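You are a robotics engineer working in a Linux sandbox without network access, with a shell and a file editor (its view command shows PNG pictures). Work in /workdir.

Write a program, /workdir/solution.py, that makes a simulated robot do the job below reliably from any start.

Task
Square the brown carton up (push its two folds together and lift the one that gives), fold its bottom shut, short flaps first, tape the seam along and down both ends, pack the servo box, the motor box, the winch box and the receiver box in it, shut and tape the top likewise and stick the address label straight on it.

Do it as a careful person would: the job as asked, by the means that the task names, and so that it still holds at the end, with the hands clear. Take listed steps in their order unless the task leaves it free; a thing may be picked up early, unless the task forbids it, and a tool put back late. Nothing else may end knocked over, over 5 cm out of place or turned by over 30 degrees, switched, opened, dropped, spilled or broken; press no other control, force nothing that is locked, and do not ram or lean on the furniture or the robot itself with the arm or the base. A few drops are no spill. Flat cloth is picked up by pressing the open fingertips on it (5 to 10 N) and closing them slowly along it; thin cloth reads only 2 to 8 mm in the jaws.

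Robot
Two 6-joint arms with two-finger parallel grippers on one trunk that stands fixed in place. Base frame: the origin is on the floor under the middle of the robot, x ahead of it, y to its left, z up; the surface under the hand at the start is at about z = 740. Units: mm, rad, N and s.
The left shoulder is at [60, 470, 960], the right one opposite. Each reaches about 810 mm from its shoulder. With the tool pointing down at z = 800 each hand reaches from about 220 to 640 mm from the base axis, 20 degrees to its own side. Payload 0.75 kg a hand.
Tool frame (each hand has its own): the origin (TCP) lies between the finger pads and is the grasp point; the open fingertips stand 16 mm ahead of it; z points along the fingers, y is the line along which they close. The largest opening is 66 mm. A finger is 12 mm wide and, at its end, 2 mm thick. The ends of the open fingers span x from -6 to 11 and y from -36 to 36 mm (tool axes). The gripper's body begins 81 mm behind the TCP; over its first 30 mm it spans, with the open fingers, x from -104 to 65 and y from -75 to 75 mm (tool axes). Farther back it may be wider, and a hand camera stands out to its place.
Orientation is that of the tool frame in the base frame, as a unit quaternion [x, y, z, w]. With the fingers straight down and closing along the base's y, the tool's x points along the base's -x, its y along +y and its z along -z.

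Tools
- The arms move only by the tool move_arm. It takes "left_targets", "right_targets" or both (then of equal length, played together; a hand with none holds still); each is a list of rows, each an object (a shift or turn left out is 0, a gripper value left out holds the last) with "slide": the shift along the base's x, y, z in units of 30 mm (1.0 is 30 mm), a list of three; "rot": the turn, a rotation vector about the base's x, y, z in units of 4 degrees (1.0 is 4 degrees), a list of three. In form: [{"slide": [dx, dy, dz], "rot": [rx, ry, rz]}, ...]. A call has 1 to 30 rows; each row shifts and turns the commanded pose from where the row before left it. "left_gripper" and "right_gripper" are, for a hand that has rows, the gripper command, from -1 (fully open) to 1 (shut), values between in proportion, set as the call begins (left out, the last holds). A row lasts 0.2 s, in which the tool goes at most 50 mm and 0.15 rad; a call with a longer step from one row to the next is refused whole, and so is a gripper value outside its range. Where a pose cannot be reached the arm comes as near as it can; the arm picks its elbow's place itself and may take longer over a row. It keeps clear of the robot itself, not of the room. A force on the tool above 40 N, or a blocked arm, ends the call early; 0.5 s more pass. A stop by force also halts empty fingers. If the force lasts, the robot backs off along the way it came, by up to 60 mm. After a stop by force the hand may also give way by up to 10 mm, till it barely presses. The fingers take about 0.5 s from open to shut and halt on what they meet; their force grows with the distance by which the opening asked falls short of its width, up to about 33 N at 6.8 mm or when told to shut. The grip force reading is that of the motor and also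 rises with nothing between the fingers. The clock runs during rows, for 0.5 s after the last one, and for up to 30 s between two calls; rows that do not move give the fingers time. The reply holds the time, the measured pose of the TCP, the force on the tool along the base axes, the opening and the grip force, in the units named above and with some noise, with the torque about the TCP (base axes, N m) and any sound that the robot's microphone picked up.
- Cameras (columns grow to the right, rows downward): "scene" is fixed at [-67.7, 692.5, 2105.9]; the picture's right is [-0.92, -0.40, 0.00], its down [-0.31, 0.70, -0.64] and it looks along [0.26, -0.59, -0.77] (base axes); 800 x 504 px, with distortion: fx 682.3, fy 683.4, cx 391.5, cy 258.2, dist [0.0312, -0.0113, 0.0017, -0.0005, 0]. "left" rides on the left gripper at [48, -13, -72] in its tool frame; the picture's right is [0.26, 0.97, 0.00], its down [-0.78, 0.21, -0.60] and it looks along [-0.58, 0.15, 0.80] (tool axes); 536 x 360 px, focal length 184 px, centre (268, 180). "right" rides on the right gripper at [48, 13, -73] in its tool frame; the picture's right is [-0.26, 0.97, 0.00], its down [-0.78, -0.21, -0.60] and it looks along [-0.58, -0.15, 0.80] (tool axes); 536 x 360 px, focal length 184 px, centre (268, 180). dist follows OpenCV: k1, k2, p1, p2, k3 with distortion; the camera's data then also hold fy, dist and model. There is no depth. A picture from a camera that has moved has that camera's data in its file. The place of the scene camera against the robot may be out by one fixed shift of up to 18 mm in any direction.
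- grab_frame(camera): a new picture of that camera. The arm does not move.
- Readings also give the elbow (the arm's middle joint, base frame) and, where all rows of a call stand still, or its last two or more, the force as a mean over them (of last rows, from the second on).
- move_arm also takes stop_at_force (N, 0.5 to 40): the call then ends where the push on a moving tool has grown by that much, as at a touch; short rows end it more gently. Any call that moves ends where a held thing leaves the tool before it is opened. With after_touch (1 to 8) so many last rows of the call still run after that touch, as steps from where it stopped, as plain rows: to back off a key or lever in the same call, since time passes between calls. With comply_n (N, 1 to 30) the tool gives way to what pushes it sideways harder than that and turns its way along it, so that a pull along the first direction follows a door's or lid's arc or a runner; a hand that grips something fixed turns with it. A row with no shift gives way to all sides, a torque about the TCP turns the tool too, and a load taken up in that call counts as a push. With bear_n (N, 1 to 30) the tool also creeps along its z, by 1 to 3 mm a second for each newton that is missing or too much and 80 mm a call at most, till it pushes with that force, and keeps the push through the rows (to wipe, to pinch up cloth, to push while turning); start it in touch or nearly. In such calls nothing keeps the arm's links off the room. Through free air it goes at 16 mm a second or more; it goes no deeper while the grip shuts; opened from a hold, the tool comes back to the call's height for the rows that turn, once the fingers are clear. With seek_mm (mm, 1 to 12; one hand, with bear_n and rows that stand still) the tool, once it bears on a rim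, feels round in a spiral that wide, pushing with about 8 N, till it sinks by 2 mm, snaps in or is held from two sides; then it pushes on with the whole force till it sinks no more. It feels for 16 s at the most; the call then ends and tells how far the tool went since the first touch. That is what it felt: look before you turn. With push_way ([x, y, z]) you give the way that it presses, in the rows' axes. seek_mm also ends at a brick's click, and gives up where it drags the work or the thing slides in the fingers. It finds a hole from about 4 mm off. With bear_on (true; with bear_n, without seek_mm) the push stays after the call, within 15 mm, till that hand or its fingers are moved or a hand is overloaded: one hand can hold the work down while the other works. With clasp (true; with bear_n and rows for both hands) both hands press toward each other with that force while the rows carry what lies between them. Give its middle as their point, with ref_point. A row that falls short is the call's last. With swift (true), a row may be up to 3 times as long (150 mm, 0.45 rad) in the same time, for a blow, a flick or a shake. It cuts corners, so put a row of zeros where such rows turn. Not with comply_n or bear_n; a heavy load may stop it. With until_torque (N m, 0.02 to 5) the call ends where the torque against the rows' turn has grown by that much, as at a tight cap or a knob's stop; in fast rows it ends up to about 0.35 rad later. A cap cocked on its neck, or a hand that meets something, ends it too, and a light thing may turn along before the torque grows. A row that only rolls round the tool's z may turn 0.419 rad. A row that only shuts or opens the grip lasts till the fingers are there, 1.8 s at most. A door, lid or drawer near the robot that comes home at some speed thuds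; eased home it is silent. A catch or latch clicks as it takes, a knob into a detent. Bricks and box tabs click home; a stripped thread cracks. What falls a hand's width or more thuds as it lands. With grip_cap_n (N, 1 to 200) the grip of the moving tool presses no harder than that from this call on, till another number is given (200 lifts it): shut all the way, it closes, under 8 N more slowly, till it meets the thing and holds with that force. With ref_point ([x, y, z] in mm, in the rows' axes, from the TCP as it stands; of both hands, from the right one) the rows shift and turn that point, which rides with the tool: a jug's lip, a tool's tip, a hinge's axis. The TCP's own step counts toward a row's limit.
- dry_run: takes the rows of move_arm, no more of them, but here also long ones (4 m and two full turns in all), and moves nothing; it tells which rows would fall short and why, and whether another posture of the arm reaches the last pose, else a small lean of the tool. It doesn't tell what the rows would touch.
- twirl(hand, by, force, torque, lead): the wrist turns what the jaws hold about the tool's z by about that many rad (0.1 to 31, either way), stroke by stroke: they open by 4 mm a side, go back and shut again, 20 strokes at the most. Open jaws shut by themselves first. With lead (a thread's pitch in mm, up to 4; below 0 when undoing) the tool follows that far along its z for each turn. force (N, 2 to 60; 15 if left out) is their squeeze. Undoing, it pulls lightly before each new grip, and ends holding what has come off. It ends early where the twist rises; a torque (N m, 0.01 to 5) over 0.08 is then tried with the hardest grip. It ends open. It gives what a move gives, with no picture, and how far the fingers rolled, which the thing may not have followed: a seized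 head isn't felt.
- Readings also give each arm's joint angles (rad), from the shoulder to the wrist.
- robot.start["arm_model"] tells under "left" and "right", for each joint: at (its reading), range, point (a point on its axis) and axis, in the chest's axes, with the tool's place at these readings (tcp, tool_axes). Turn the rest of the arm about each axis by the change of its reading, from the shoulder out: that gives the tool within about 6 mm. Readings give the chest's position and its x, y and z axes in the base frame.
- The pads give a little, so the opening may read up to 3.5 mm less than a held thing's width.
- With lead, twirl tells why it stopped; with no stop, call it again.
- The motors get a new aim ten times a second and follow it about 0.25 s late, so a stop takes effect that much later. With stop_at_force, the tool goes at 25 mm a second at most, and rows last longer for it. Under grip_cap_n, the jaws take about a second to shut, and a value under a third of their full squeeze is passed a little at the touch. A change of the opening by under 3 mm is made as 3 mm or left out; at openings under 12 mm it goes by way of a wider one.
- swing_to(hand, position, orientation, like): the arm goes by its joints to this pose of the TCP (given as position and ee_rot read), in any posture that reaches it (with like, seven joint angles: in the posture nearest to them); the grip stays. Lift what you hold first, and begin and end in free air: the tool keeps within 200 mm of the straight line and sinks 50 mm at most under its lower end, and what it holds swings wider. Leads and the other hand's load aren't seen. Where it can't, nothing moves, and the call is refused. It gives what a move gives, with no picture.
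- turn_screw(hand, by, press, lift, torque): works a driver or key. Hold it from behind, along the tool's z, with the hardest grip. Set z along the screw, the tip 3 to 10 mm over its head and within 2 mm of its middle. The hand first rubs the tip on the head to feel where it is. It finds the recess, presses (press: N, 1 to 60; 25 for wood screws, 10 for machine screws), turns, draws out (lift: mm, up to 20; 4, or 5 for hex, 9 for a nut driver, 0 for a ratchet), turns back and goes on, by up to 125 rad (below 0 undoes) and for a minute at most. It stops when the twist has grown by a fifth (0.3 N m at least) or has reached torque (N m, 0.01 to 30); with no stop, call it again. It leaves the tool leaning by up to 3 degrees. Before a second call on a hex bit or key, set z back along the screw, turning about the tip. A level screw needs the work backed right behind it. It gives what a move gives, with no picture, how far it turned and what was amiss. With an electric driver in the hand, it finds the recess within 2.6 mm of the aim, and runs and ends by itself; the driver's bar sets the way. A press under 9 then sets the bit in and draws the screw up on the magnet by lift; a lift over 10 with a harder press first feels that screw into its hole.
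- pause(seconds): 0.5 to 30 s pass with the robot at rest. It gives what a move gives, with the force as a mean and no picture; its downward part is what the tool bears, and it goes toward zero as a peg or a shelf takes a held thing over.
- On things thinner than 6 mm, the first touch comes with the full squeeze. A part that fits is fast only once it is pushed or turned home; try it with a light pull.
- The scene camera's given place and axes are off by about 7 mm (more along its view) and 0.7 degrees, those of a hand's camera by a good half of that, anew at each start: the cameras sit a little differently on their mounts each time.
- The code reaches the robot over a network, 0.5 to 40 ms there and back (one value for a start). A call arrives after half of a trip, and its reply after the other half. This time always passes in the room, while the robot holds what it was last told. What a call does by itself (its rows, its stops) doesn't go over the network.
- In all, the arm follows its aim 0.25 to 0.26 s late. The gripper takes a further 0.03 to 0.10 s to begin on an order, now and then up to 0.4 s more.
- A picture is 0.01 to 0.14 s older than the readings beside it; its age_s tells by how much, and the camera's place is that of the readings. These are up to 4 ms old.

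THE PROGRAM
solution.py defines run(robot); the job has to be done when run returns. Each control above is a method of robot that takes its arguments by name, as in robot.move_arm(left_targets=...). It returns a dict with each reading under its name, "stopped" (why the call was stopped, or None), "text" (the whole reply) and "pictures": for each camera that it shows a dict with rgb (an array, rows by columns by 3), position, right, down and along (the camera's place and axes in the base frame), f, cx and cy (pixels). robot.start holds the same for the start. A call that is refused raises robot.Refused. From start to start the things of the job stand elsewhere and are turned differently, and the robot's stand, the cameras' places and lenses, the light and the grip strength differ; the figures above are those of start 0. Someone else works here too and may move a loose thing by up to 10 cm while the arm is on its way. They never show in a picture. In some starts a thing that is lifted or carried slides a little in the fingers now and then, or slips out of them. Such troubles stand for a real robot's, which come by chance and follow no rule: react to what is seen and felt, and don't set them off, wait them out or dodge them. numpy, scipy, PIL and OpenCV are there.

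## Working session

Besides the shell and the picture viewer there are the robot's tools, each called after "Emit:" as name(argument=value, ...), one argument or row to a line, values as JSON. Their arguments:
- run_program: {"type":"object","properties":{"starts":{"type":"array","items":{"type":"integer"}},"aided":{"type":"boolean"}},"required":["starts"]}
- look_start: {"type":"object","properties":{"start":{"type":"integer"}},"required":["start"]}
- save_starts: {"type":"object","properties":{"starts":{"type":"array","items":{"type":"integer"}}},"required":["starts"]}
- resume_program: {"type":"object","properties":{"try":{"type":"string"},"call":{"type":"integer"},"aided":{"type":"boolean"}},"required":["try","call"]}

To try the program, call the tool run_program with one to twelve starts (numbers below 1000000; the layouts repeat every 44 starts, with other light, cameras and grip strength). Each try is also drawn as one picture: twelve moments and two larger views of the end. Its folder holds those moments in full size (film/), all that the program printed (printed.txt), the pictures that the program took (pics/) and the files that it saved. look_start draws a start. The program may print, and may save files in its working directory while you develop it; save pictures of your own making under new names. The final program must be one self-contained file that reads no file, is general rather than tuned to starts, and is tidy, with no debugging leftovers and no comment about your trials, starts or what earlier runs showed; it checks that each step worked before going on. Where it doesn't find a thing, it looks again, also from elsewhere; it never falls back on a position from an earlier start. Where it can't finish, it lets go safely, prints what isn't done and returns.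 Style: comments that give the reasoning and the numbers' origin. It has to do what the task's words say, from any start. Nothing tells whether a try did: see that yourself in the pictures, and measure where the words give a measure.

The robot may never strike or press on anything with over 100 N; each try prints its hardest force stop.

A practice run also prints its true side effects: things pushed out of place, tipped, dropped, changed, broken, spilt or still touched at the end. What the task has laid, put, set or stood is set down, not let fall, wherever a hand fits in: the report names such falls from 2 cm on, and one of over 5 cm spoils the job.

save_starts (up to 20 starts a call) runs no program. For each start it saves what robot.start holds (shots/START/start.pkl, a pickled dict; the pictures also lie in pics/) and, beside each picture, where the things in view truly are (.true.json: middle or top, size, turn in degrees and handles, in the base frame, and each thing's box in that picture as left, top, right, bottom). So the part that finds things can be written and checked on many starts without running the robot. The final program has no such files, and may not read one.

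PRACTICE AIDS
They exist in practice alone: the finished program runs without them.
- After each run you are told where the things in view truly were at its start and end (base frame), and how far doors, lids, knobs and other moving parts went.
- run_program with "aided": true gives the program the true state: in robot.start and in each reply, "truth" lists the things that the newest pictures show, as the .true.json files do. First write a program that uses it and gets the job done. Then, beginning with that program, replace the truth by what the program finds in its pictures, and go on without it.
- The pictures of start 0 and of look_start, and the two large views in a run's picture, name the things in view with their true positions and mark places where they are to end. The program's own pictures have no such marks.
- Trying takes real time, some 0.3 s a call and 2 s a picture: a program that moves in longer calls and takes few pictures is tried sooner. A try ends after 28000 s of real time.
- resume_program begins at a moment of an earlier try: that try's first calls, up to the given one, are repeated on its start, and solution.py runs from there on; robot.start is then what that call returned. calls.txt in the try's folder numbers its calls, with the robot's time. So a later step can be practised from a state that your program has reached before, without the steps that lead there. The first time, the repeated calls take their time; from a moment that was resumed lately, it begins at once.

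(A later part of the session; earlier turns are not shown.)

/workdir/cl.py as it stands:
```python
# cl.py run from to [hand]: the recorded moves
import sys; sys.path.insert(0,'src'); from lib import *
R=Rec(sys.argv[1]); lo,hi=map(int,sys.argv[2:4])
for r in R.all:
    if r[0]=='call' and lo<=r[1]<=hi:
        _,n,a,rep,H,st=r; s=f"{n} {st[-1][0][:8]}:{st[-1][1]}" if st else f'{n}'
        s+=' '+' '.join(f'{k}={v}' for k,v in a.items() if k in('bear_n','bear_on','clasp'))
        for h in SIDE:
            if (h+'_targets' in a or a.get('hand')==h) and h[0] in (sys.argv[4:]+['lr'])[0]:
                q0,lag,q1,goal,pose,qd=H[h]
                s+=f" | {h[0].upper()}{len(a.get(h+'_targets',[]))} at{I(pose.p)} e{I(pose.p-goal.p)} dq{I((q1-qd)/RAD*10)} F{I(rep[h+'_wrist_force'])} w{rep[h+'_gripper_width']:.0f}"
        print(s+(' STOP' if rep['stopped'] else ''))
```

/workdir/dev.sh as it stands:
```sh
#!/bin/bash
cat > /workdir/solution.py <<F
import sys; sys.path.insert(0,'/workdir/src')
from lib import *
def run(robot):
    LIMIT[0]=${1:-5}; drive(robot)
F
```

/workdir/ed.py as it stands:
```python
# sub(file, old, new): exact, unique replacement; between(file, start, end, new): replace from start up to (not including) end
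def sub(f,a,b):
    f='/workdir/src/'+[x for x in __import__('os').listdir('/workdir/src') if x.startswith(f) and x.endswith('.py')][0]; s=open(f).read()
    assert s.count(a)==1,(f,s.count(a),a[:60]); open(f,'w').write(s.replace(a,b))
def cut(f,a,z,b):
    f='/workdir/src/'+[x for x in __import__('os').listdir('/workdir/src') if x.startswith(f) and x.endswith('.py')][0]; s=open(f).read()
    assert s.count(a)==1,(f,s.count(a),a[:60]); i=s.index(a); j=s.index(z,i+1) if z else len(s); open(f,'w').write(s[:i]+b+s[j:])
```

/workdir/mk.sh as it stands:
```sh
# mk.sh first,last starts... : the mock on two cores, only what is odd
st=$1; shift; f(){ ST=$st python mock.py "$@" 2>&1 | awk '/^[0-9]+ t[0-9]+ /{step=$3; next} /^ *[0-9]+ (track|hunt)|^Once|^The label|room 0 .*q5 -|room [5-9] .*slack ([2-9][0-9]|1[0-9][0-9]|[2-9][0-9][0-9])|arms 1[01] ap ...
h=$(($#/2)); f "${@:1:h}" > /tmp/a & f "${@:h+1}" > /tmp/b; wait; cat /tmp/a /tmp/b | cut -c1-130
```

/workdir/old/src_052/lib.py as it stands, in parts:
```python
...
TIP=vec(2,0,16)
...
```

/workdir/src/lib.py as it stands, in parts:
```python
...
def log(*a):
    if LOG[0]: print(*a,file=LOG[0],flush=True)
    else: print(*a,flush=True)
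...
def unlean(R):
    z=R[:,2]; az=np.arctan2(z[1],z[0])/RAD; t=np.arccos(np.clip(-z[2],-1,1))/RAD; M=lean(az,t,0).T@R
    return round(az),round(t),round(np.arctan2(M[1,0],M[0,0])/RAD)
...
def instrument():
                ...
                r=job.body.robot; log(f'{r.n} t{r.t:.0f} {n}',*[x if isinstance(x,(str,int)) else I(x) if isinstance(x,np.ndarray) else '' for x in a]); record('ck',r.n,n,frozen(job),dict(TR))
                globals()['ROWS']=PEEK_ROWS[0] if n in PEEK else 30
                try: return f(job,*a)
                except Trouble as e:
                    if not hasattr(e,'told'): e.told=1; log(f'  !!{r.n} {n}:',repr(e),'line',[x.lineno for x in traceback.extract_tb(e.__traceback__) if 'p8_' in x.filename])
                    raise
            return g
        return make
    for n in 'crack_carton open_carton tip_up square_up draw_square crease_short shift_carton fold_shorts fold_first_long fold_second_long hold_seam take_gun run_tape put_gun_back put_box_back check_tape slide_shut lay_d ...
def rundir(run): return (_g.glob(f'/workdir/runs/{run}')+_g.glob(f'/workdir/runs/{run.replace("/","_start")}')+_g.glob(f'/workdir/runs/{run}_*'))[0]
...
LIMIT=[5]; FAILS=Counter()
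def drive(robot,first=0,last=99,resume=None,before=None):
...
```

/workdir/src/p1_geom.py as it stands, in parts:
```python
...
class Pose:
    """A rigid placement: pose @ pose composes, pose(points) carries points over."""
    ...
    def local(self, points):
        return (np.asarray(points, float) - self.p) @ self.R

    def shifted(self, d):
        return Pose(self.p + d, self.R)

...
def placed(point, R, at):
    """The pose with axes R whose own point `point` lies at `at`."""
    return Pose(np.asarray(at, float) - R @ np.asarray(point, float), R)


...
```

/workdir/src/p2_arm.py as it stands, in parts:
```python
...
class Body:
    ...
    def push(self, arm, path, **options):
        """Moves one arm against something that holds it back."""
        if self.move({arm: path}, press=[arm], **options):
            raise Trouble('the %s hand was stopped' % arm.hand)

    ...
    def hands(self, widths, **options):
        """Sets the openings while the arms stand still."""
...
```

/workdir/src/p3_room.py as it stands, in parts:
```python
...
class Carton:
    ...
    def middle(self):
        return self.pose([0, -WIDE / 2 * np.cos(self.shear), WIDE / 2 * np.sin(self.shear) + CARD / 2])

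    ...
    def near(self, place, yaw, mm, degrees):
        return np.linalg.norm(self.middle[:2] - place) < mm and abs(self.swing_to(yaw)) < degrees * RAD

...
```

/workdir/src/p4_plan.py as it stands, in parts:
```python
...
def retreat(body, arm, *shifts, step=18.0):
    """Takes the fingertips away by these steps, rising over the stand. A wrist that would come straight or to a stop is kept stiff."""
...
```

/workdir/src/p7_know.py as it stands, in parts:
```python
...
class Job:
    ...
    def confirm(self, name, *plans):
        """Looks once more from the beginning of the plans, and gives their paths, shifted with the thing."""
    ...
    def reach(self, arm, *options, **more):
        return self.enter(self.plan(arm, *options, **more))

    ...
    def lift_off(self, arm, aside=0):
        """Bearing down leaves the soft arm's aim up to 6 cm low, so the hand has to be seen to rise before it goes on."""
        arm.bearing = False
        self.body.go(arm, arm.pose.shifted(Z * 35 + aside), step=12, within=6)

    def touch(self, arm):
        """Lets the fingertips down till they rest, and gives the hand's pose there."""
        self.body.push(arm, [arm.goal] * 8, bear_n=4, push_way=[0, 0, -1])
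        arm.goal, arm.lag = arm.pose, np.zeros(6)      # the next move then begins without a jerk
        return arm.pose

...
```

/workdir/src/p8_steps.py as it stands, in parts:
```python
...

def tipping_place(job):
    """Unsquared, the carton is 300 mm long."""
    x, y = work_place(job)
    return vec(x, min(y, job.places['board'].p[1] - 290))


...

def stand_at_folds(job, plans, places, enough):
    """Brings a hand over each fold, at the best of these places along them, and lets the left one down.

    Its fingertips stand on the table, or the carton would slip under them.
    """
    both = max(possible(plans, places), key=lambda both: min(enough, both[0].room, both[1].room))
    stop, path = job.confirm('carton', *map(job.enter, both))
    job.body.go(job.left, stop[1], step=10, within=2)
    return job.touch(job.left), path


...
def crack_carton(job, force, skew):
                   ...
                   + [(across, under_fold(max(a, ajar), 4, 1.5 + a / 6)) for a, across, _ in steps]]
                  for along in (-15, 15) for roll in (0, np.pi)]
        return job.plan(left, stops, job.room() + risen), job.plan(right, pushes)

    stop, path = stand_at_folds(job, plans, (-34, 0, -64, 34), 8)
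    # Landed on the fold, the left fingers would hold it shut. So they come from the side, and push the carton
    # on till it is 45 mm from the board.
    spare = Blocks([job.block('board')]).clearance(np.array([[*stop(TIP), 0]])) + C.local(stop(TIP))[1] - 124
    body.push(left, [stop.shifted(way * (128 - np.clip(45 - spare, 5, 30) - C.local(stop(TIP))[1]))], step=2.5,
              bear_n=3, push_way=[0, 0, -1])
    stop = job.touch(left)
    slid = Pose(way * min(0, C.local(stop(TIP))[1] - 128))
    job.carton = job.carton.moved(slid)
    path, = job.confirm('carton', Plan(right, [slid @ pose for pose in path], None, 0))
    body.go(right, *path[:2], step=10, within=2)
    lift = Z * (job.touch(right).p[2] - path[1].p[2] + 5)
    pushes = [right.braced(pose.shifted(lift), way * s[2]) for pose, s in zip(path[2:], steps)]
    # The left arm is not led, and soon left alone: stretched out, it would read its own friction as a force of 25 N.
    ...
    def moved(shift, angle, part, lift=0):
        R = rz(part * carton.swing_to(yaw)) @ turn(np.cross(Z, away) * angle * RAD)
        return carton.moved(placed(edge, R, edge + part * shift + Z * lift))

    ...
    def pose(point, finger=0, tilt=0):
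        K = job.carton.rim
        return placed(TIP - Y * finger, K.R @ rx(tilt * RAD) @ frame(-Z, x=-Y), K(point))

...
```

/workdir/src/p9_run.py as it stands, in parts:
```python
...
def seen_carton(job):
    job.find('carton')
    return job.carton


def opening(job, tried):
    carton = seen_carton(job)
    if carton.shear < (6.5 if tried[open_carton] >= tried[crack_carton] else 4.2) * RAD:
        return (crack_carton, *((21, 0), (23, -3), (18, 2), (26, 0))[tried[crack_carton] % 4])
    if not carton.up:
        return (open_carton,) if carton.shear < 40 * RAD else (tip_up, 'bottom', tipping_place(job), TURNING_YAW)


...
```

```bash
cd /workdir; python lg.py 119/10 0 110 | cut -c1-200; python cl.py 119_start10 48 58 l | cut -c1-160; grep -n "def slide_shut" -B3 -A40 src/p8_steps.py; sed -n 52,150p src/p3_room.py
```

```text
##### 119_start10
== 0 stage 0
gauge [7,0,0] bo maxerr 3
== 38 stage 1
40 crack_carton 21 0
>>55 stopped in row 3 (left hand): the force on the tool passed its limit at 40 N (the readings are  L[3,-7,-2] R[1,1,1]
!!55 crack_carton: Trouble('the left hand was stopped') line [90]
Once more, as the left hand was stopped.
61 crack_carton 23 -3; 90 open_carton
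48 stand_at:54 
49 stand_at:54 
53 stand_at:55  | L3 at[354,-61,760] e[1,-1,0] dq[0,3,-6,-3,3,5] F[-6,11,4] w0
54 stand_at:56 bear_n=4 | L8 at[357,-66,759] e[4,-7,-1] dq[0,7,-4,2,-25,-4] F[-1,2,3] w0
55 crack_ca:90 bear_n=3 | L3 at[358,-72,757] e[1,1,-2] dq[-2,2,1,6,-3,-6] F[3,-7,-2] w0 STOP
56 
57  | L8 at[348,-45,869] e[0,3,-5] dq[-1,2,7,-2,-4,2] F[0,-1,-7] w0
58 
734-# ---------------------------------------------------------------- turning the carton over
735-
736-@patient
737:def slide_shut(job, place, yaw):
738-    """Both open hands clasp the shut carton's ends and take it along the table."""
739-    body = job.body
740-    line = job.carton.rim @ Pose((0, 0, -26))
741-    end = Pose(vec(*place, line.p[2]), rz(yaw - np.pi / 2))
742-    way = [line.toward(end, t) for t in (0, 0.33, 0.67, 1)]
743-    body.hands({arm: OPEN for arm in body.arms})
744-    plans = []
745-    for arm in body.arms:
746-        side, options = -arm.side, []
747-        for face, tilt, aslant in product((1, -1), (80, 70, 60, 50), (0, 18)):
748-            R = rx(side * aslant * RAD) @ ry(-side * tilt * RAD) @ frame(-side * X, y=face * Y)
749-            tool = placed(TIP, R, (side * (LONG / 2 + 10), 0, 0))
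750-            off = tool.shifted(X * side * 14)
751-            options.append([way[0] @ off @ Pose((0, 0, -35)), way[0] @ off] + [step @ tool for step in way] + [end @ off])
752-        plans.append(job.reach(arm, options))
753-    paths = dict(zip(body.arms, job.confirm('carton', *plans)))
754-    body.move({arm: path[1:3] for arm, path in paths.items()}, step=8)
755-    if body.move({arm: path[2:3] * 8 + path[3:-1] for arm, path in paths.items()}, step=12, press=body.arms, clasp=True, bear_n=3):
756-        raise Trouble('the hands were stopped while they held the carton')
757-    job.carton = job.carton.moved(end @ line.inv())
758-    for arm in body.arms:
759-        arm.lag = np.zeros(6)
760-    body.move({arm: path[-1:] for arm, path in paths.items()}, step=6)
761-    for arm in body.arms:
762-        retreat(body, arm, -60 * arm.pose.R[:, 2])
763-
764-
765-@patient
766-def lay_down(job, place):
767-    """Takes the near flap that the carton stands on by its right end, and lays the carton on its far wall.
768-
769-    No other part of the shut carton fits the jaws. The inner finger pushes the short flap aside
770-    and wedges between the two, so the carton is pinned down while it goes in and comes out.
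771-    """
772-    body, left, right = job.body, job.left, job.right
773-    carton = job.carton
774-    K = carton.rim
775-    edge = vec(*K([0, WIDE / 2 + CARD / 2, 0])[:2], TABLE)
776-    paths = []
777-    for yaw, tilt in product((5, -5, 15), (24, 30)):


class Carton:
    """Its pose, the angle between front and left wall, and how far each flap is folded in."""

    def __init__(self, pose, shear=np.pi / 2, folds=None):
        self.pose, self.shear, self.folds = pose, shear, dict(folds or {})

    @staticmethod
    def standing(place, yaw, up, shear=np.pi / 2, folds=None):
        """On the table with the end `up` uppermost; at yaw 0 its left wall is on the left."""
        way = 1 if up == 'bottom' else -1
        foot = HIGH / 2 + (FLAP if up == 'bottom' else CARD)
        R = rz(yaw) @ ry(way * np.pi / 2)
        return Carton(placed(Carton(Pose(), shear).middle + X * way * foot, R, vec(*place[:2], TABLE)), shear, folds)

    @property
    def middle(self):
        return self.pose([0, -WIDE / 2 * np.cos(self.shear), WIDE / 2 * np.sin(self.shear) + CARD / 2])

    @property
    def yaw(self):
        return np.arctan2(-self.pose.R[0, 1], self.pose.R[1, 1])

    @property
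    def up(self):
        """The end that is uppermost, or None while it lies."""
        return None if abs(self.pose.R[2, 0]) < 0.7 else 'top' if self.pose.R[2, 0] > 0 else 'bottom'

    def swing_to(self, yaw):
        """The least turn to a yaw; the carton looks the same from the front and from behind."""
        return (yaw - self.yaw + np.pi / 2) % np.pi - np.pi / 2

    def near(self, place, yaw, mm, degrees):
        return np.linalg.norm(self.middle[:2] - place) < mm and abs(self.swing_to(yaw)) < degrees * RAD

    def moved(self, motion):
        return Carton(motion @ self.pose, self.shear, self.folds)

    def sheared(self, shear):
        """Lying, it keeps its lower wall; standing, its middle."""
        other = Carton(self.pose, shear, self.folds)
        return other.moved(Pose(self.middle - other.middle)) if self.up else other

    @property
    def rim(self):
        """The middle of a standing carton's upper rim; x runs along the seam, away from the left arm."""
        along = self.pose.R[:, 1] * np.sign(self.pose.R[:, 1] @ vec(0.6, -0.8, 0))
        return Pose(self.middle + Z * HIGH / 2, frame(Z, x=along))

    def folded(self, folds):
        return Carton(self.pose, self.shear, {**self.folds, **folds})

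    def plates(self):
        """Walls and flaps as name: (pose, length, height).

        A plate's y runs along its crease from the pose's origin, x away from it, z into the carton.
        """
        up = vec(0, -np.cos(self.shear), np.sin(self.shear)) * WIDE
        corners = [vec(0, -LONG / 2, CARD / 2), vec(0, LONG / 2, CARD / 2)]
        corners += [corners[1] + up, corners[0] + up]
        plates = {}
        for k, wall in enumerate(WALLS):
            a, b = corners[k], corners[(k + 1) % 4]
            length, short = (WIDE, True) if k % 2 else (LONG, False)
            along = (b - a) / length
            middle = self.pose @ Pose((a + b) / 2, np.column_stack([X, along, vec(0, -along[2], along[1])]))
            plates[wall] = middle @ Pose((-HIGH / 2, 0, 0)), length, HIGH
            for end, R in (('top', np.eye(3)), ('bottom', rz(np.pi))):
                crease = Pose(R[:, 0] * (HIGH / 2 - CARD * short), R @ ry(-self.folds.get((wall, end), 0.0)))
                plates[wall, end] = middle @ crease, length - 5, FLAP
        return plates

    def plate(self, name):
        return self.plates()[name][0]

    @property
    def upper_flaps(self):
        """In the order of folding: the short ones on the left and right, then the long ones at the rim's +y and -y."""
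        inward, R = {wall: self.plate(wall).R[:, 2] for wall in WALLS}, self.rim.R
        return [(max(WALLS, key=lambda wall: inward[wall] @ way), self.up) for way in (R[:, 0], -R[:, 0], -R[:, 1], R[:, 1])]

    @property
    def loose_flaps(self):
        """The upper flaps that no other one lies on."""
        flaps = self.upper_flaps if self.up else []
        return flaps[2:] if any(self.fold(flap) > 28 for flap in flaps[2:]) else flaps

    def fold(self, flap):
        """In degrees."""
        return self.folds.get(flap, 0) / RAD

    def blocks(self, without=(), only=None):
        return [span(pose, (0, -length / 2, -CARD / 2), (height, length / 2, CARD / 2))
                for name, (pose, length, height) in self.plates().items() if name not in without and only in (None, name)]

    def encloses(self, point):
        return bool(self.up) and np.all(np.abs(self.rim.local(point)[:2]) < (LONG / 2, WIDE / 2))
```

```bash
cd /workdir; python - <<'E'
from ed import *
sub('p8','''def tipping_place(job):''','''def flat_place(job):
    """Flat, it lies beside the board with room for the left fingers between the two."""
    x, y, _ = job.places['board'].p
    return vec(np.clip(x, 355, 420), y - 360)


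def tipping_place(job):''')
sub('p8','''def stand_at_folds(''','''@patient
def drag_flat(job, place):
    """Slides the flat carton under the open fingertips, which hold on it better than the table does."""
    body, right, carton = job.body, job.right, job.carton
    start = Pose((*carton.middle[:2], carton.middle[2] * 2 - TABLE), rz(carton.yaw))
    end = Pose((*place, start.p[2]))
    body.hands({right: OPEN})
    tools = [placed(TIP, rz(a * RAD) @ ry(b * RAD) @ DOWN, Z * 4) for a in range(0, 360, 45) for b in (-15, 0, 15)]
    plan = job.reach(right, [[start.shifted(Z * 35) @ tool, start @ tool, end @ tool] for tool in tools])
    path, = job.confirm('carton', plan)
    body.go(right, path[1], step=10, within=2)
    job.touch(right)
    body.push(right, [right.goal] * 6 + [plan.path[2].shifted(Z * (right.pose.p[2] - path[1].p[2]))], step=6, bear_n=7, push_way=[0, 0, -1])
    job.carton = carton.moved(end @ start.inv())
    job.lift_off(right)
    retreat(body, right, Z * 120)


def stand_at_folds(''')
sub('p9','''    if carton.shear < (6.5''','''    # Where it lies may be what two tries have failed for.
    if (not carton.up and carton.shear < 40 * RAD and max(tried[crack_carton], tried[open_carton]) > 2 * tried[drag_flat] + 1
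            and not carton.near(flat_place(job), 0, 30, 10)):
        return drag_flat, flat_place(job)
    if carton.shear < (6.5''')
E
sed -i "s/for n in 'crack_carton open_carton/for n in 'drag_flat crack_carton open_carton/" src/lib.py
cat > solution.py <<'E'
import sys; sys.path.insert(0,'/workdir/src')
from lib import *
def before(job):
    for d,yaw in (((70,-50),0),((0,0),0)):
        seen_carton(job); p=flat_place(job)+d; log('to',p); drag_flat(job,p); seen_carton(job)
def run(robot):
    LIMIT[0]=2; drive(robot,1,2,resume=('119/10',40),before=before)
E
```

```text
(no output)
```

Emit:
resume_program(
  try="119_start10",
  call=40,
  aided=true,
)

```text
start 10: the program ran to its end; ended at 287 s after 129 calls; force stops 1, the hardest at 40 N; side effects: none; picture: runs/120_start10/film.png
truly, at the start (base frame, mm): brown carton middle [374.0, -205.0, 742.0], turned -96.0 degrees; servo box middle [294.0, 114.0, 765.0], turned -93.0 degrees; brown carton inside top [330.0, -201.0, 828.0], turned -96.0 degrees; motor box middle [289.0, 14.0, 769.0], turned -93.0 degrees; winch box middle [388.0, 109.0, 767.0], turned -93.0 degrees; receiver box middle [383.0, 9.0, 761.0], turned -93.0 degrees; address label middle [528.0, 45.0, 815.0], turned -97.0 degrees; brown carton left wall middle [377.0, -170.0, 749.0], turned to 2.0 degrees (shut 90.0, open 0.0); brown carton left bottom flap middle [288.0, -161.0, 749.0], turned to 0.0 degrees (shut 90.0, open 0.0); brown carton front bottom flap middle [281.0, -196.0, 742.0], turned to 0.0 degrees (shut 90.0, open 0.0); brown carton left top flap middle [467.0, -179.0, 749.0], turned to 0.0 degrees (shut 90.0, open 0.0); brown carton front top flap middle [467.0, -214.0, 742.0], turned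 to 0.0 degrees (shut 90.0, open 0.0); brown carton back wall middle [357.0, -374.0, 752.0], turned to 178.0 degrees (shut 90.0, open 0.0); brown carton back bottom flap middle [264.0, -365.0, 752.0], turned to 0.0 degrees (shut 90.0, open 0.0); goods board middle [339.0, 61.0, 744.0], turned -93.0 degrees; brown carton back top flap middle [451.0, -383.0, 752.0], turned to 0.0 degrees (shut 90.0, open 0.0)
truly, at the end (base frame, mm): brown carton middle [262.0, -231.0, 876.0], turned -81.0 degrees; servo box middle [294.0, 114.0, 765.0], turned -93.0 degrees; brown carton inside top [348.0, -217.0, 921.0], turned -81.0 degrees; motor box middle [289.0, 14.0, 769.0], turned -93.0 degrees; winch box middle [388.0, 113.0, 767.0], turned -97.0 degrees; receiver box middle [383.0, 9.0, 761.0], turned -93.0 degrees; address label middle [528.0, 45.0, 815.0], turned -97.0 degrees; brown carton right bottom flap middle [368.0, -358.0, 966.0], turned to 0.0 degrees (shut 90.0, open 0.0); brown carton right wall middle [368.0, -358.0, 876.0], turned to 76.0 degrees (shut 90.0, open 0.0); red tape gun middle [405.0, -622.0, 769.0], turned 14.0 degrees; brown carton front bottom flap middle [263.0, -231.0, 970.0], turned to 0.1 degrees (shut 90.0, open 0.0); brown carton right top flap middle [368.0, -358.0, 787.0], turned to 0.1 degrees (shut 90.0, open 0.0); brown carton back bottom flap middle [437.0, -244.0, 970.0], turned to -2.4 degrees (shut 90.0, open 0.0); brown carton back wall middle [435.0, -244.0, 876.0], turned to 104.0 degrees (shut 90.0, open 0.0); brown carton front top flap middle [264.0, -231.0, 783.0], turned to 1.8 degrees (shut 90.0, open 0.0); brown carton back top flap middle [435.0, -244.0, 783.0], turned to 0.1 degrees (shut 90.0, open 0.0)
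truly, parts that move: brown carton left wall turns from 90 (shut) to 0 (open) degrees: 2 at the start, 2 to 112.6 on the way, 76 at the end; brown carton left bottom flap turns from 90 (shut) to 0 (open) degrees: 0 at the start, 0 to 0 on the way, 0 at the end; brown carton front bottom flap turns from 90 (shut) to 0 (open) degrees: 0 at the start, 0 to 0.2 on the way, 0.1 at the end; brown carton left top flap turns from 90 (shut) to 0 (open) degrees: 0 at the start, 0 to 0 on the way, 0 at the end; brown carton front top flap turns from 90 (shut) to 0 (open) degrees: 0 at the start, 0 to 1.8 on the way, 1.8 at the end; brown carton back wall turns from 90 (shut) to 0 (open) degrees: 178 at the start, 45 to 178 on the way, 104 at the end; brown carton back bottom flap turns from 90 (shut) to 0 (open) degrees: 0 at the start, -15 to 0 on the way, -2.4 at the end; brown carton back top flap turns from 90 (shut) to 0 (open) degrees: 0 at the start, 0 to 0.1 on the way, 0.1 at the end
DONE
```

```bash
cd /workdir; python lg.py 120 -a | cut -c1-200
```

```text
##### 120_start10
 42 sr 255/100%/1.8 l[370,-289,745] y-6 W2 | err[-2,0,0] y0 W0
to [ 425.  -348.1]
 45 sr 217/100%/2.0 l[373,-288,746] y-6 W3 | err[0,1,1] y0 W1
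 52 sr 260/99%/1.6 l[424,-344,746] y0 W3 | err[1,1,1] y0 W1
 54 sr 261/99%/1.6 l[424,-344,746] y0 W3 | err[1,1,1] y0 W1
to [ 355.  -298.1]
 58 sr 199/99%/2.1 l[425,-343,746] y0 W3 | err[2,2,1] y0 W1
 68 sr 295/99%/1.5 l[367,-297,746] y-1 W3 | err[1,1,1] y0 W1
 68 hunt gun sr found [410,-620,769] y14 | err[-2,2,0] y0
== 68 stage 1
 70 sr 297/100%/1.5 l[367,-297,746] y-1 W3 | err[1,1,1] y0 W1
70 crack_carton 21 0
 82 slr 320/99%/1.2 l[365,-298,746] y-1 W3 | err[-1,0,1] y0 W1
>>87 stopped in row 4 (left hand): the force on the tool passed its limit at 40 N (the readings are  L[3,-6,0] R[-1,0,0]
!!87 crack_carton: Trouble('the left hand was stopped') line [114]
Once more, as the left hand was stopped.
 93 sr 272/100%/1.8 l[366,-299,746] y-1 W3 | err[0,-1,1] y0 W1
93 crack_carton 23 -3
 99 slr 301/99%/1.2 l[365,-298,746] y-1 W3 | err[-1,0,1] y0 W1
 107 slr 231/94%/1.4 l[365,-304,747] y0 W3 | err[-1,0,2] y1 W1
 120 slr 264/87%/1.5 l[357,-308,760] y1 W12 | err[-1,0,-1] y0 W1
120 open_carton
 129 slr 526/90%/1.3 l[355,-308,760] y1 W12 | err[-3,0,0] y0 W1
 150 slr 273/86%/1.8 l[354,-297,824] y1 W74 | err[-2,-15,-1] y1 W1
150 tip_up bottom [352,-228]
 156 slr 238/88%/1.7 l[359,-298,823] y1 W72 | err[4,0,-2] y0 W-1
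 165 slr 337/99%/1.7 b[356,-237,876] y9 W76 | err[-6,5,-3] y-3 W0 T[-1. -0.1 0. ]
DONE 3 min cpu 14
```

```bash
cd /workdir; python cl.py 120_start10 83 88 l | cut -c1-160;  python cl.py 120_start10 100 104 l | cut -c1-160; python - <<'E'
import sys; sys.path.insert(0,'src'); from lib import *
R=Rec('120/10')
for r in R.all:
    if r[0]=='call' and r[1] in (86,87,103,104):
        print(r[1],[np.round(np.array(x['slide'])*30,1).tolist() for x in r[2].get('left_targets',[])][:12]); print([l for l in r[3]['text'].split('\n') if 'stop' in l or 'left_wrist' in l or 'bear' in l], unlean(r[4]['left'][4].R))
E
for r in 119_start13 119_start15 119_start18 112_start8 112_start9 112_start12; do python cl.py $r 30 75 l | grep "bear_n=3" | head -1 | cut -c1-160; done
```

```text
83 stand_at:79  | L4 at[333,-74,759] e[0,1,-2] dq[-1,0,6,3,-7,-5] F[-2,3,3] w0
84 stand_at:79  | L1 at[332,-74,758] e[-1,1,-3] dq[0,3,0,2,1,-2] F[-8,15,3] w0
85 stand_at:79  | L1 at[334,-75,760] e[1,0,-1] dq[0,3,-2,-3,-1,5] F[3,-6,-5] w0
86 stand_at:80 bear_n=4 | L8 at[336,-77,758] e[2,-3,-3] dq[0,1,6,-2,-22,-1] F[0,-2,4] w0
87 crack_ca:114 bear_n=3 | L4 at[338,-80,757] e[3,5,-1] dq[-5,-2,7,3,2,-3] F[3,-6,0] w0 STOP
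88 
100 stand_at:79  | L3 at[332,-73,757] e[-2,2,-4] dq[0,3,1,0,4,2] F[-4,6,5] w0
101 stand_at:79  | L1 at[335,-76,760] e[1,-1,-1] dq[-1,3,-4,2,-1,-6] F[-2,1,-6] w0
102 stand_at:80 bear_n=4 | L8 at[337,-80,761] e[3,-5,0] dq[0,1,3,0,-25,1] F[0,2,2] w0
103 crack_ca:114 bear_n=3 | L3 at[339,-86,758] e[2,2,-3] dq[-2,4,-3,-2,2,1] F[-8,21,14] w0
104 crack_ca:116 bear_n=4 | L8 at[337,-90,758] e[0,-3,-3] dq[1,1,7,4,-20,-3] F[0,2,3] w0
86 [[-2.2, 5.5, -3.4], [0.0, 0.0, 0.0], [0.0, 0.0, 0.0], [0.0, 0.0, 0.0], [0.0, 0.0, 0.0], [0.0, 0.0, 0.0], [0.0, 0.0, 0.0], [0.0, 0.0, 0.0]]
['left_wrist_force: [0.1, -2.1, 4.0]'] (-74, 19, 2)
87 [[-2.3, -0.6, -10.9], [-0.0, -2.1, 0.1], [-0.0, -2.1, 0.1], [-0.0, -2.0, 0.1]]
['left_wrist_force: [2.9, -6.0, -0.4]', 'stops so far: 1, the hardest at 40 N', 'stopped in row 4 (left hand): the force on the tool passed its limit at 40 N (the readings are from after the stop); the commanded pose is now the measured one'] (-75, 19, 1)
103 [[-2.3, -0.8, -11.0], [-0.0, -2.3, 0.1], [-0.0, -2.3, 0.1]]
['left_wrist_force: [-8.1, 21.1, 13.6]', 'stops so far: 1, the hardest at 40 N'] (-73, 20, 2)
104 [[1.4, -4.4, 22.5], [0.0, -0.0, 0.0], [0.0, 0.0, 0.0], [0.0, 0.0, 0.0], [0.0, 0.0, 0.0], [0.0, 0.0, 0.0], [0.0, 0.0, 0.0], [0.0, 0.0, 0.0]]
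['left_wrist_force: [0.1, 2.2, 3.2]', 'stops so far: 1, the hardest at 40 N'] (-74, 21, 2)
53 crack_ca:90 bear_n=3 | L5 at[437,3,757] e[2,4,1] dq[-3,-3,1,-7,7,0] F[-10,16,6] w0
51 crack_ca:90 bear_n=3 | L4 at[397,-45,755] e[2,6,0] dq[-5,-2,3,-1,9,1] F[-11,18,9] w0
55 crack_ca:90 bear_n=3 | L8 at[459,-18,755] e[-1,5,0] dq[-2,-4,6,-1,8,3] F[-15,20,5] w0
55 crack_ca:90 bear_n=3 | L5 at[438,-33,756] e[3,4,1] dq[-4,-2,0,-4,6,2] F[-10,17,8] w0
53 crack_ca:90 bear_n=3 | L8 at[414,-20,754] e[-1,4,0] dq[-1,-2,2,-6,10,6] F[-10,13,5] w0
54 crack_ca:90 bear_n=3 | L5 at[380,-31,757] e[0,7,0] dq[-4,-5,7,-1,9,2] F[-8,19,6] w0
```

```bash
cd /workdir; python - <<'E'
from ed import *
sub('p8',"C.local(stop(TIP))[1]))], step=2.5,\n              bear_n=3","C.local(stop(TIP))[1]) + Z * 2)],\n              step=2.5, bear_n=3")
E
bash mk.sh 1,10 5 19 2>&1 | tail -12; ./dev.sh 8
```

```text
   run_tape: MOCK: arms 9 apart at 129
5 DONE 366 calls 858 s; cpu 19
19 DONE 373 calls 882 s; cpu 15
```

Emit:
run_program(
  starts=[20,21,22,23],
)

```text
start 20: the program ran to its end; ended at 1234 s after 842 calls; force stops 0; side effects: none; picture: runs/121_start20/film.png
truly, at the start (base frame, mm): brown carton middle [355.0, -160.0, 742.0], turned -92.0 degrees; servo box middle [296.0, 150.0, 765.0], turned -83.0 degrees; brown carton inside top [311.0, -159.0, 828.0], turned -92.0 degrees; motor box middle [308.0, 50.0, 769.0], turned -83.0 degrees; winch box middle [389.0, 161.0, 767.0], turned -83.0 degrees; receiver box middle [401.0, 61.0, 761.0], turned -83.0 degrees; address label middle [526.0, 99.0, 815.0], turned -94.0 degrees; brown carton back top flap middle [442.0, -334.0, 752.0], turned to 0.0 degrees (shut 90.0, open 0.0); brown carton back wall middle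 [349.0, -330.0, 752.0], turned to 178.0 degrees (shut 90.0, open 0.0); brown carton front top flap middle [449.0, -164.0, 742.0], turned to 0.0 degrees (shut 90.0, open 0.0); brown carton left top flap middle [447.0, -129.0, 749.0], turned to 0.0 degrees (shut 90.0, open 0.0); brown carton left wall middle [357.0, -125.0, 749.0], turned to 2.0 degrees (shut 90.0, open 0.0); brown carton back bottom flap middle [255.0, -327.0, 752.0], turned to 0.0 degrees (shut 90.0, open 0.0); goods board middle [348.0, 106.0, 744.0], turned -83.0 degrees; brown carton front bottom flap middle [262.0, -157.0, 742.0], turned to 0.0 degrees (shut 90.0, open 0.0); brown carton left bottom flap middle [267.0, -122.0, 749.0], turned to 0.0 degrees (shut 90.0, open 0.0)
truly, at the end (base frame, mm): brown carton middle [405.0, -91.0, 792.0], turned -39.0 degrees; address label middle [380.0, -127.0, 845.0], turned -128.0 degrees; red tape gun middle [537.0, -516.0, 769.0], turned 4.0 degrees; brown carton right top flap middle [413.0, -210.0, 839.0], turned to 89.9 degrees (shut 90.0, open 0.0); brown carton back top flap middle [326.0, -195.0, 843.0], turned to 89.8 degrees (shut 90.0, open 0.0); brown carton back wall middle [299.0, -229.0, 792.0], turned to 91.1 degrees (shut 90.0, open 0.0); brown carton right wall middle [447.0, -236.0, 792.0], turned to 88.9 degrees (shut 90.0, open 0.0)
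truly, parts that move: brown carton back top flap turns from 90 (shut) to 0 (open) degrees: 0 at the start, 0 to 90.3 on the way, 89.8 at the end; brown carton back wall turns from 90 (shut) to 0 (open) degrees: 178 at the start, 45 to 178 on the way, 91.1 at the end; brown carton front top flap turns from 90 (shut) to 0 (open) degrees: 0 at the start, -13.4 to 90.3 on the way, 90.2 at the end; brown carton left top flap turns from 90 (shut) to 0 (open) degrees: 0 at the start, 0 to 91.7 on the way, 89.9 at the end; brown carton left wall turns from 90 (shut) to 0 (open) degrees: 2 at the start, 2 to 110.2 on the way, 88.9 at the end; brown carton back bottom flap turns from 90 (shut) to 0 (open) degrees: 0 at the start, -14.7 to 90.3 on the way, 90 at the end; brown carton front bottom flap turns from 90 (shut) to 0 (open) degrees: 0 at the start, -1.5 to 90.3 on the way, 90 at the end; brown carton left bottom flap turns from 90 (shut) to 0 (open) degrees: 0 at the start, -30.1 to 99.1 on the way, 89.7 at the end
DONE

start 21: the program ran to its end; ended at 1220 s after 870 calls; force stops 0; side effects: none; picture: runs/121_start21/film.png
truly, at the start (base frame, mm): brown carton middle [445.0, -148.0, 742.0], turned -90.0 degrees; servo box middle [324.0, 145.0, 765.0], turned -89.0 degrees; brown carton inside top [400.0, -148.0, 828.0], turned -90.0 degrees; motor box middle [327.0, 45.0, 769.0], turned -89.0 degrees; winch box middle [418.0, 147.0, 767.0], turned -89.0 degrees; receiver box middle [421.0, 47.0, 761.0], turned -89.0 degrees; address label middle [569.0, 82.0, 815.0], turned -90.0 degrees; goods board middle [373.0, 96.0, 744.0], turned -89.0 degrees; brown carton back bottom flap middle [351.0, -318.0, 752.0], turned to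 0.0 degrees (shut 90.0, open 0.0); brown carton front bottom flap middle [351.0, -148.0, 742.0], turned to 0.0 degrees (shut 90.0, open 0.0); brown carton left bottom flap middle [355.0, -113.0, 749.0], turned to 0.0 degrees (shut 90.0, open 0.0); brown carton back wall middle [445.0, -318.0, 752.0], turned to 178.0 degrees (shut 90.0, open 0.0); brown carton left wall middle [445.0, -113.0, 749.0], turned to 2.0 degrees (shut 90.0, open 0.0); label feeder middle [595.0, 82.0, 777.0], turned -90.0 degrees; brown carton back top flap middle [539.0, -318.0, 752.0], turned to 0.0 degrees (shut 90.0, open 0.0); brown carton front top flap middle [539.0, -148.0, 742.0], turned to 0.0 degrees (shut 90.0, open 0.0)
truly, at the end (base frame, mm): brown carton middle [433.0, -108.0, 792.0], turned -38.0 degrees; address label middle [407.0, -143.0, 845.0], turned -128.0 degrees; red tape gun middle [456.0, -531.0, 769.0], turned 16.0 degrees; brown carton back top flap middle [355.0, -212.0, 843.0], turned to 89.8 degrees (shut 90.0, open 0.0); brown carton back wall middle [328.0, -246.0, 792.0], turned to 91.3 degrees (shut 90.0, open 0.0); brown carton right top flap middle [442.0, -226.0, 839.0], turned to 89.9 degrees (shut 90.0, open 0.0); brown carton right wall middle [476.0, -252.0, 792.0], turned to 88.7 degrees (shut 90.0, open 0.0); brown carton front top flap middle [406.0, -142.0, 843.0], turned to 90.2 degrees (shut 90.0, open 0.0)
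truly, parts that move: brown carton back bottom flap turns from 90 (shut) to 0 (open) degrees: 0 at the start, -16 to 90.3 on the way, 90 at the end; brown carton front bottom flap turns from 90 (shut) to 0 (open) degrees: 0 at the start, -2.4 to 90.3 on the way, 90 at the end; brown carton left bottom flap turns from 90 (shut) to 0 (open) degrees: 0 at the start, -30.9 to 100 on the way, 89.7 at the end; brown carton back wall turns from 90 (shut) to 0 (open) degrees: 178 at the start, 45 to 178 on the way, 91.3 at the end; brown carton left wall turns from 90 (shut) to 0 (open) degrees: 2 at the start, 2 to 135 on the way, 88.7 at the end; brown carton back top flap turns from 90 (shut) to 0 (open) degrees: 0 at the start, 0 to 90.3 on the way, 89.8 at the end; brown carton front top flap turns from 90 (shut) to 0 (open) degrees: 0 at the start, -17.8 to 90.3 on the way, 90.2 at the end; brown carton left top flap turns from 90 (shut) to 0 (open) degrees: 0 at the start, 0 to 90.4 on the way, 89.9 at the end
DONE

start 22: the program ran to its end; ended at 1502 s after 1034 calls; force stops 0; side effects: none; picture: runs/121_start22/film.png
truly, at the start (base frame, mm): brown carton middle [491.0, -61.0, 742.0], turned -79.0 degrees; servo box middle [433.0, 251.0, 765.0], turned -90.0 degrees; brown carton inside top [447.0, -70.0, 828.0], turned -79.0 degrees; motor box middle [433.0, 151.0, 769.0], turned -90.0 degrees; winch box middle [527.0, 251.0, 767.0], turned -90.0 degrees; receiver box middle [527.0, 151.0, 761.0], turned -90.0 degrees; address label middle [669.0, 182.0, 815.0], turned -90.0 degrees; brown carton left bottom flap middle [396.0, -44.0, 749.0], turned to 0.0 degrees (shut 90.0, open 0.0); brown carton front bottom flap middle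 [399.0, -79.0, 742.0], turned to 0.0 degrees (shut 90.0, open 0.0); brown carton back bottom flap middle [431.0, -246.0, 752.0], turned to 0.0 degrees (shut 90.0, open 0.0); brown carton left wall middle [484.0, -27.0, 749.0], turned to 2.0 degrees (shut 90.0, open 0.0); goods board middle [480.0, 201.0, 744.0], turned -90.0 degrees; brown carton back wall middle [524.0, -228.0, 752.0], turned to 178.0 degrees (shut 90.0, open 0.0); brown carton left top flap middle [573.0, -10.0, 749.0], turned to 0.0 degrees (shut 90.0, open 0.0); brown carton front top flap middle [583.0, -43.0, 742.0], turned to 0.0 degrees (shut 90.0, open 0.0); brown carton back top flap middle [616.0, -210.0, 752.0], turned to 0.0 degrees (shut 90.0, open 0.0)
truly, at the end (base frame, mm): brown carton middle [479.0, -66.0, 792.0], turned -38.0 degrees; address label middle [454.0, -104.0, 845.0], turned -127.0 degrees; red tape gun middle [546.0, -411.0, 769.0], turned 8.0 degrees; brown carton back wall middle [377.0, -207.0, 792.0], turned to 92.0 degrees (shut 90.0, open 0.0); brown carton back top flap middle [403.0, -173.0, 843.0], turned to 89.8 degrees (shut 90.0, open 0.0); brown carton right top flap middle [489.0, -186.0, 839.0], turned to 89.9 degrees (shut 90.0, open 0.0)
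truly, parts that move: brown carton left bottom flap turns from 90 (shut) to 0 (open) degrees: 0 at the start, -42.7 to 98 on the way, 89.7 at the end; brown carton front bottom flap turns from 90 (shut) to 0 (open) degrees: 0 at the start, -1.7 to 90.3 on the way, 90 at the end; brown carton back bottom flap turns from 90 (shut) to 0 (open) degrees: 0 at the start, -16.8 to 90.3 on the way, 90 at the end; brown carton left wall turns from 90 (shut) to 0 (open) degrees: 2 at the start, 2 to 135 on the way, 88 at the end; brown carton back wall turns from 90 (shut) to 0 (open) degrees: 178 at the start, 45 to 178 on the way, 92 at the end; brown carton left top flap turns from 90 (shut) to 0 (open) degrees: 0 at the start, 0 to 90 on the way, 89.9 at the end; brown carton front top flap turns from 90 (shut) to 0 (open) degrees: 0 at the start, -14.9 to 90.3 on the way, 90.2 at the end; brown carton back top flap turns from 90 (shut) to 0 (open) degrees: 0 at the start, 0 to 90.3 on the way, 89.8 at the end
DONE

start 23: the program ran to its end; ended at 1301 s after 920 calls; force stops 0; side effects: none; picture: runs/121_start23/film.png
truly, at the start (base frame, mm): brown carton middle [481.0, -127.0, 742.0], turned -92.0 degrees; servo box middle [369.0, 198.0, 765.0], turned -84.0 degrees; brown carton inside top [437.0, -125.0, 828.0], turned -92.0 degrees; motor box middle [379.0, 98.0, 769.0], turned -84.0 degrees; winch box middle [463.0, 207.0, 767.0], turned -84.0 degrees; receiver box middle [473.0, 107.0, 761.0], turned -84.0 degrees; address label middle [629.0, 134.0, 815.0], turned -88.0 degrees; goods board middle [421.0, 153.0, 744.0], turned -84.0 degrees; brown carton front bottom flap middle [388.0, -124.0, 742.0], turned to 0.0 degrees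 (shut 90.0, open 0.0); brown carton back bottom flap middle [382.0, -294.0, 752.0], turned to 0.0 degrees (shut 90.0, open 0.0); brown carton left bottom flap middle [393.0, -89.0, 749.0], turned to 0.0 degrees (shut 90.0, open 0.0); brown carton back wall middle [476.0, -297.0, 752.0], turned to 178.0 degrees (shut 90.0, open 0.0); brown carton left wall middle [483.0, -92.0, 749.0], turned to 2.0 degrees (shut 90.0, open 0.0); brown carton right bottom flap middle [385.0, -329.0, 745.0], turned to -0.0 degrees (shut 90.0, open 0.0); label feeder middle [655.0, 135.0, 777.0], turned -88.0 degrees; brown carton front top flap middle [575.0, -130.0, 742.0], turned to 0.0 degrees (shut 90.0, open 0.0)
truly, at the end (base frame, mm): brown carton middle [479.0, -66.0, 792.0], turned -38.0 degrees; address label middle [453.0, -104.0, 845.0], turned -128.0 degrees; red tape gun middle [533.0, -493.0, 769.0], turned 13.0 degrees; brown carton back wall middle [376.0, -206.0, 792.0], turned to 91.8 degrees (shut 90.0, open 0.0); brown carton back top flap middle [403.0, -172.0, 843.0], turned to 89.8 degrees (shut 90.0, open 0.0); brown carton right top flap middle [489.0, -186.0, 839.0], turned to 89.9 degrees (shut 90.0, open 0.0)
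truly, parts that move: brown carton front bottom flap turns from 90 (shut) to 0 (open) degrees: 0 at the start, -1.3 to 90.3 on the way, 90 at the end; brown carton back bottom flap turns from 90 (shut) to 0 (open) degrees: 0 at the start, -15.9 to 90.3 on the way, 90 at the end; brown carton left bottom flap turns from 90 (shut) to 0 (open) degrees: 0 at the start, -31.1 to 98.2 on the way, 89.7 at the end; brown carton back wall turns from 90 (shut) to 0 (open) degrees: 178 at the start, 45 to 178 on the way, 91.8 at the end; brown carton left wall turns from 90 (shut) to 0 (open) degrees: 2 at the start, 2 to 135 on the way, 88.2 at the end; brown carton right bottom flap turns from 90 (shut) to 0 (open) degrees: -0 at the start, -4.7 to 103 on the way, 89.7 at the end; brown carton front top flap turns from 90 (shut) to 0 (open) degrees: 0 at the start, -14.3 to 90.3 on the way, 90.2 at the end; brown carton left top flap turns from 90 (shut) to 0 (open) degrees: 0 at the start, 0 to 91.2 on the way, 89.9 at the end
DONE
```

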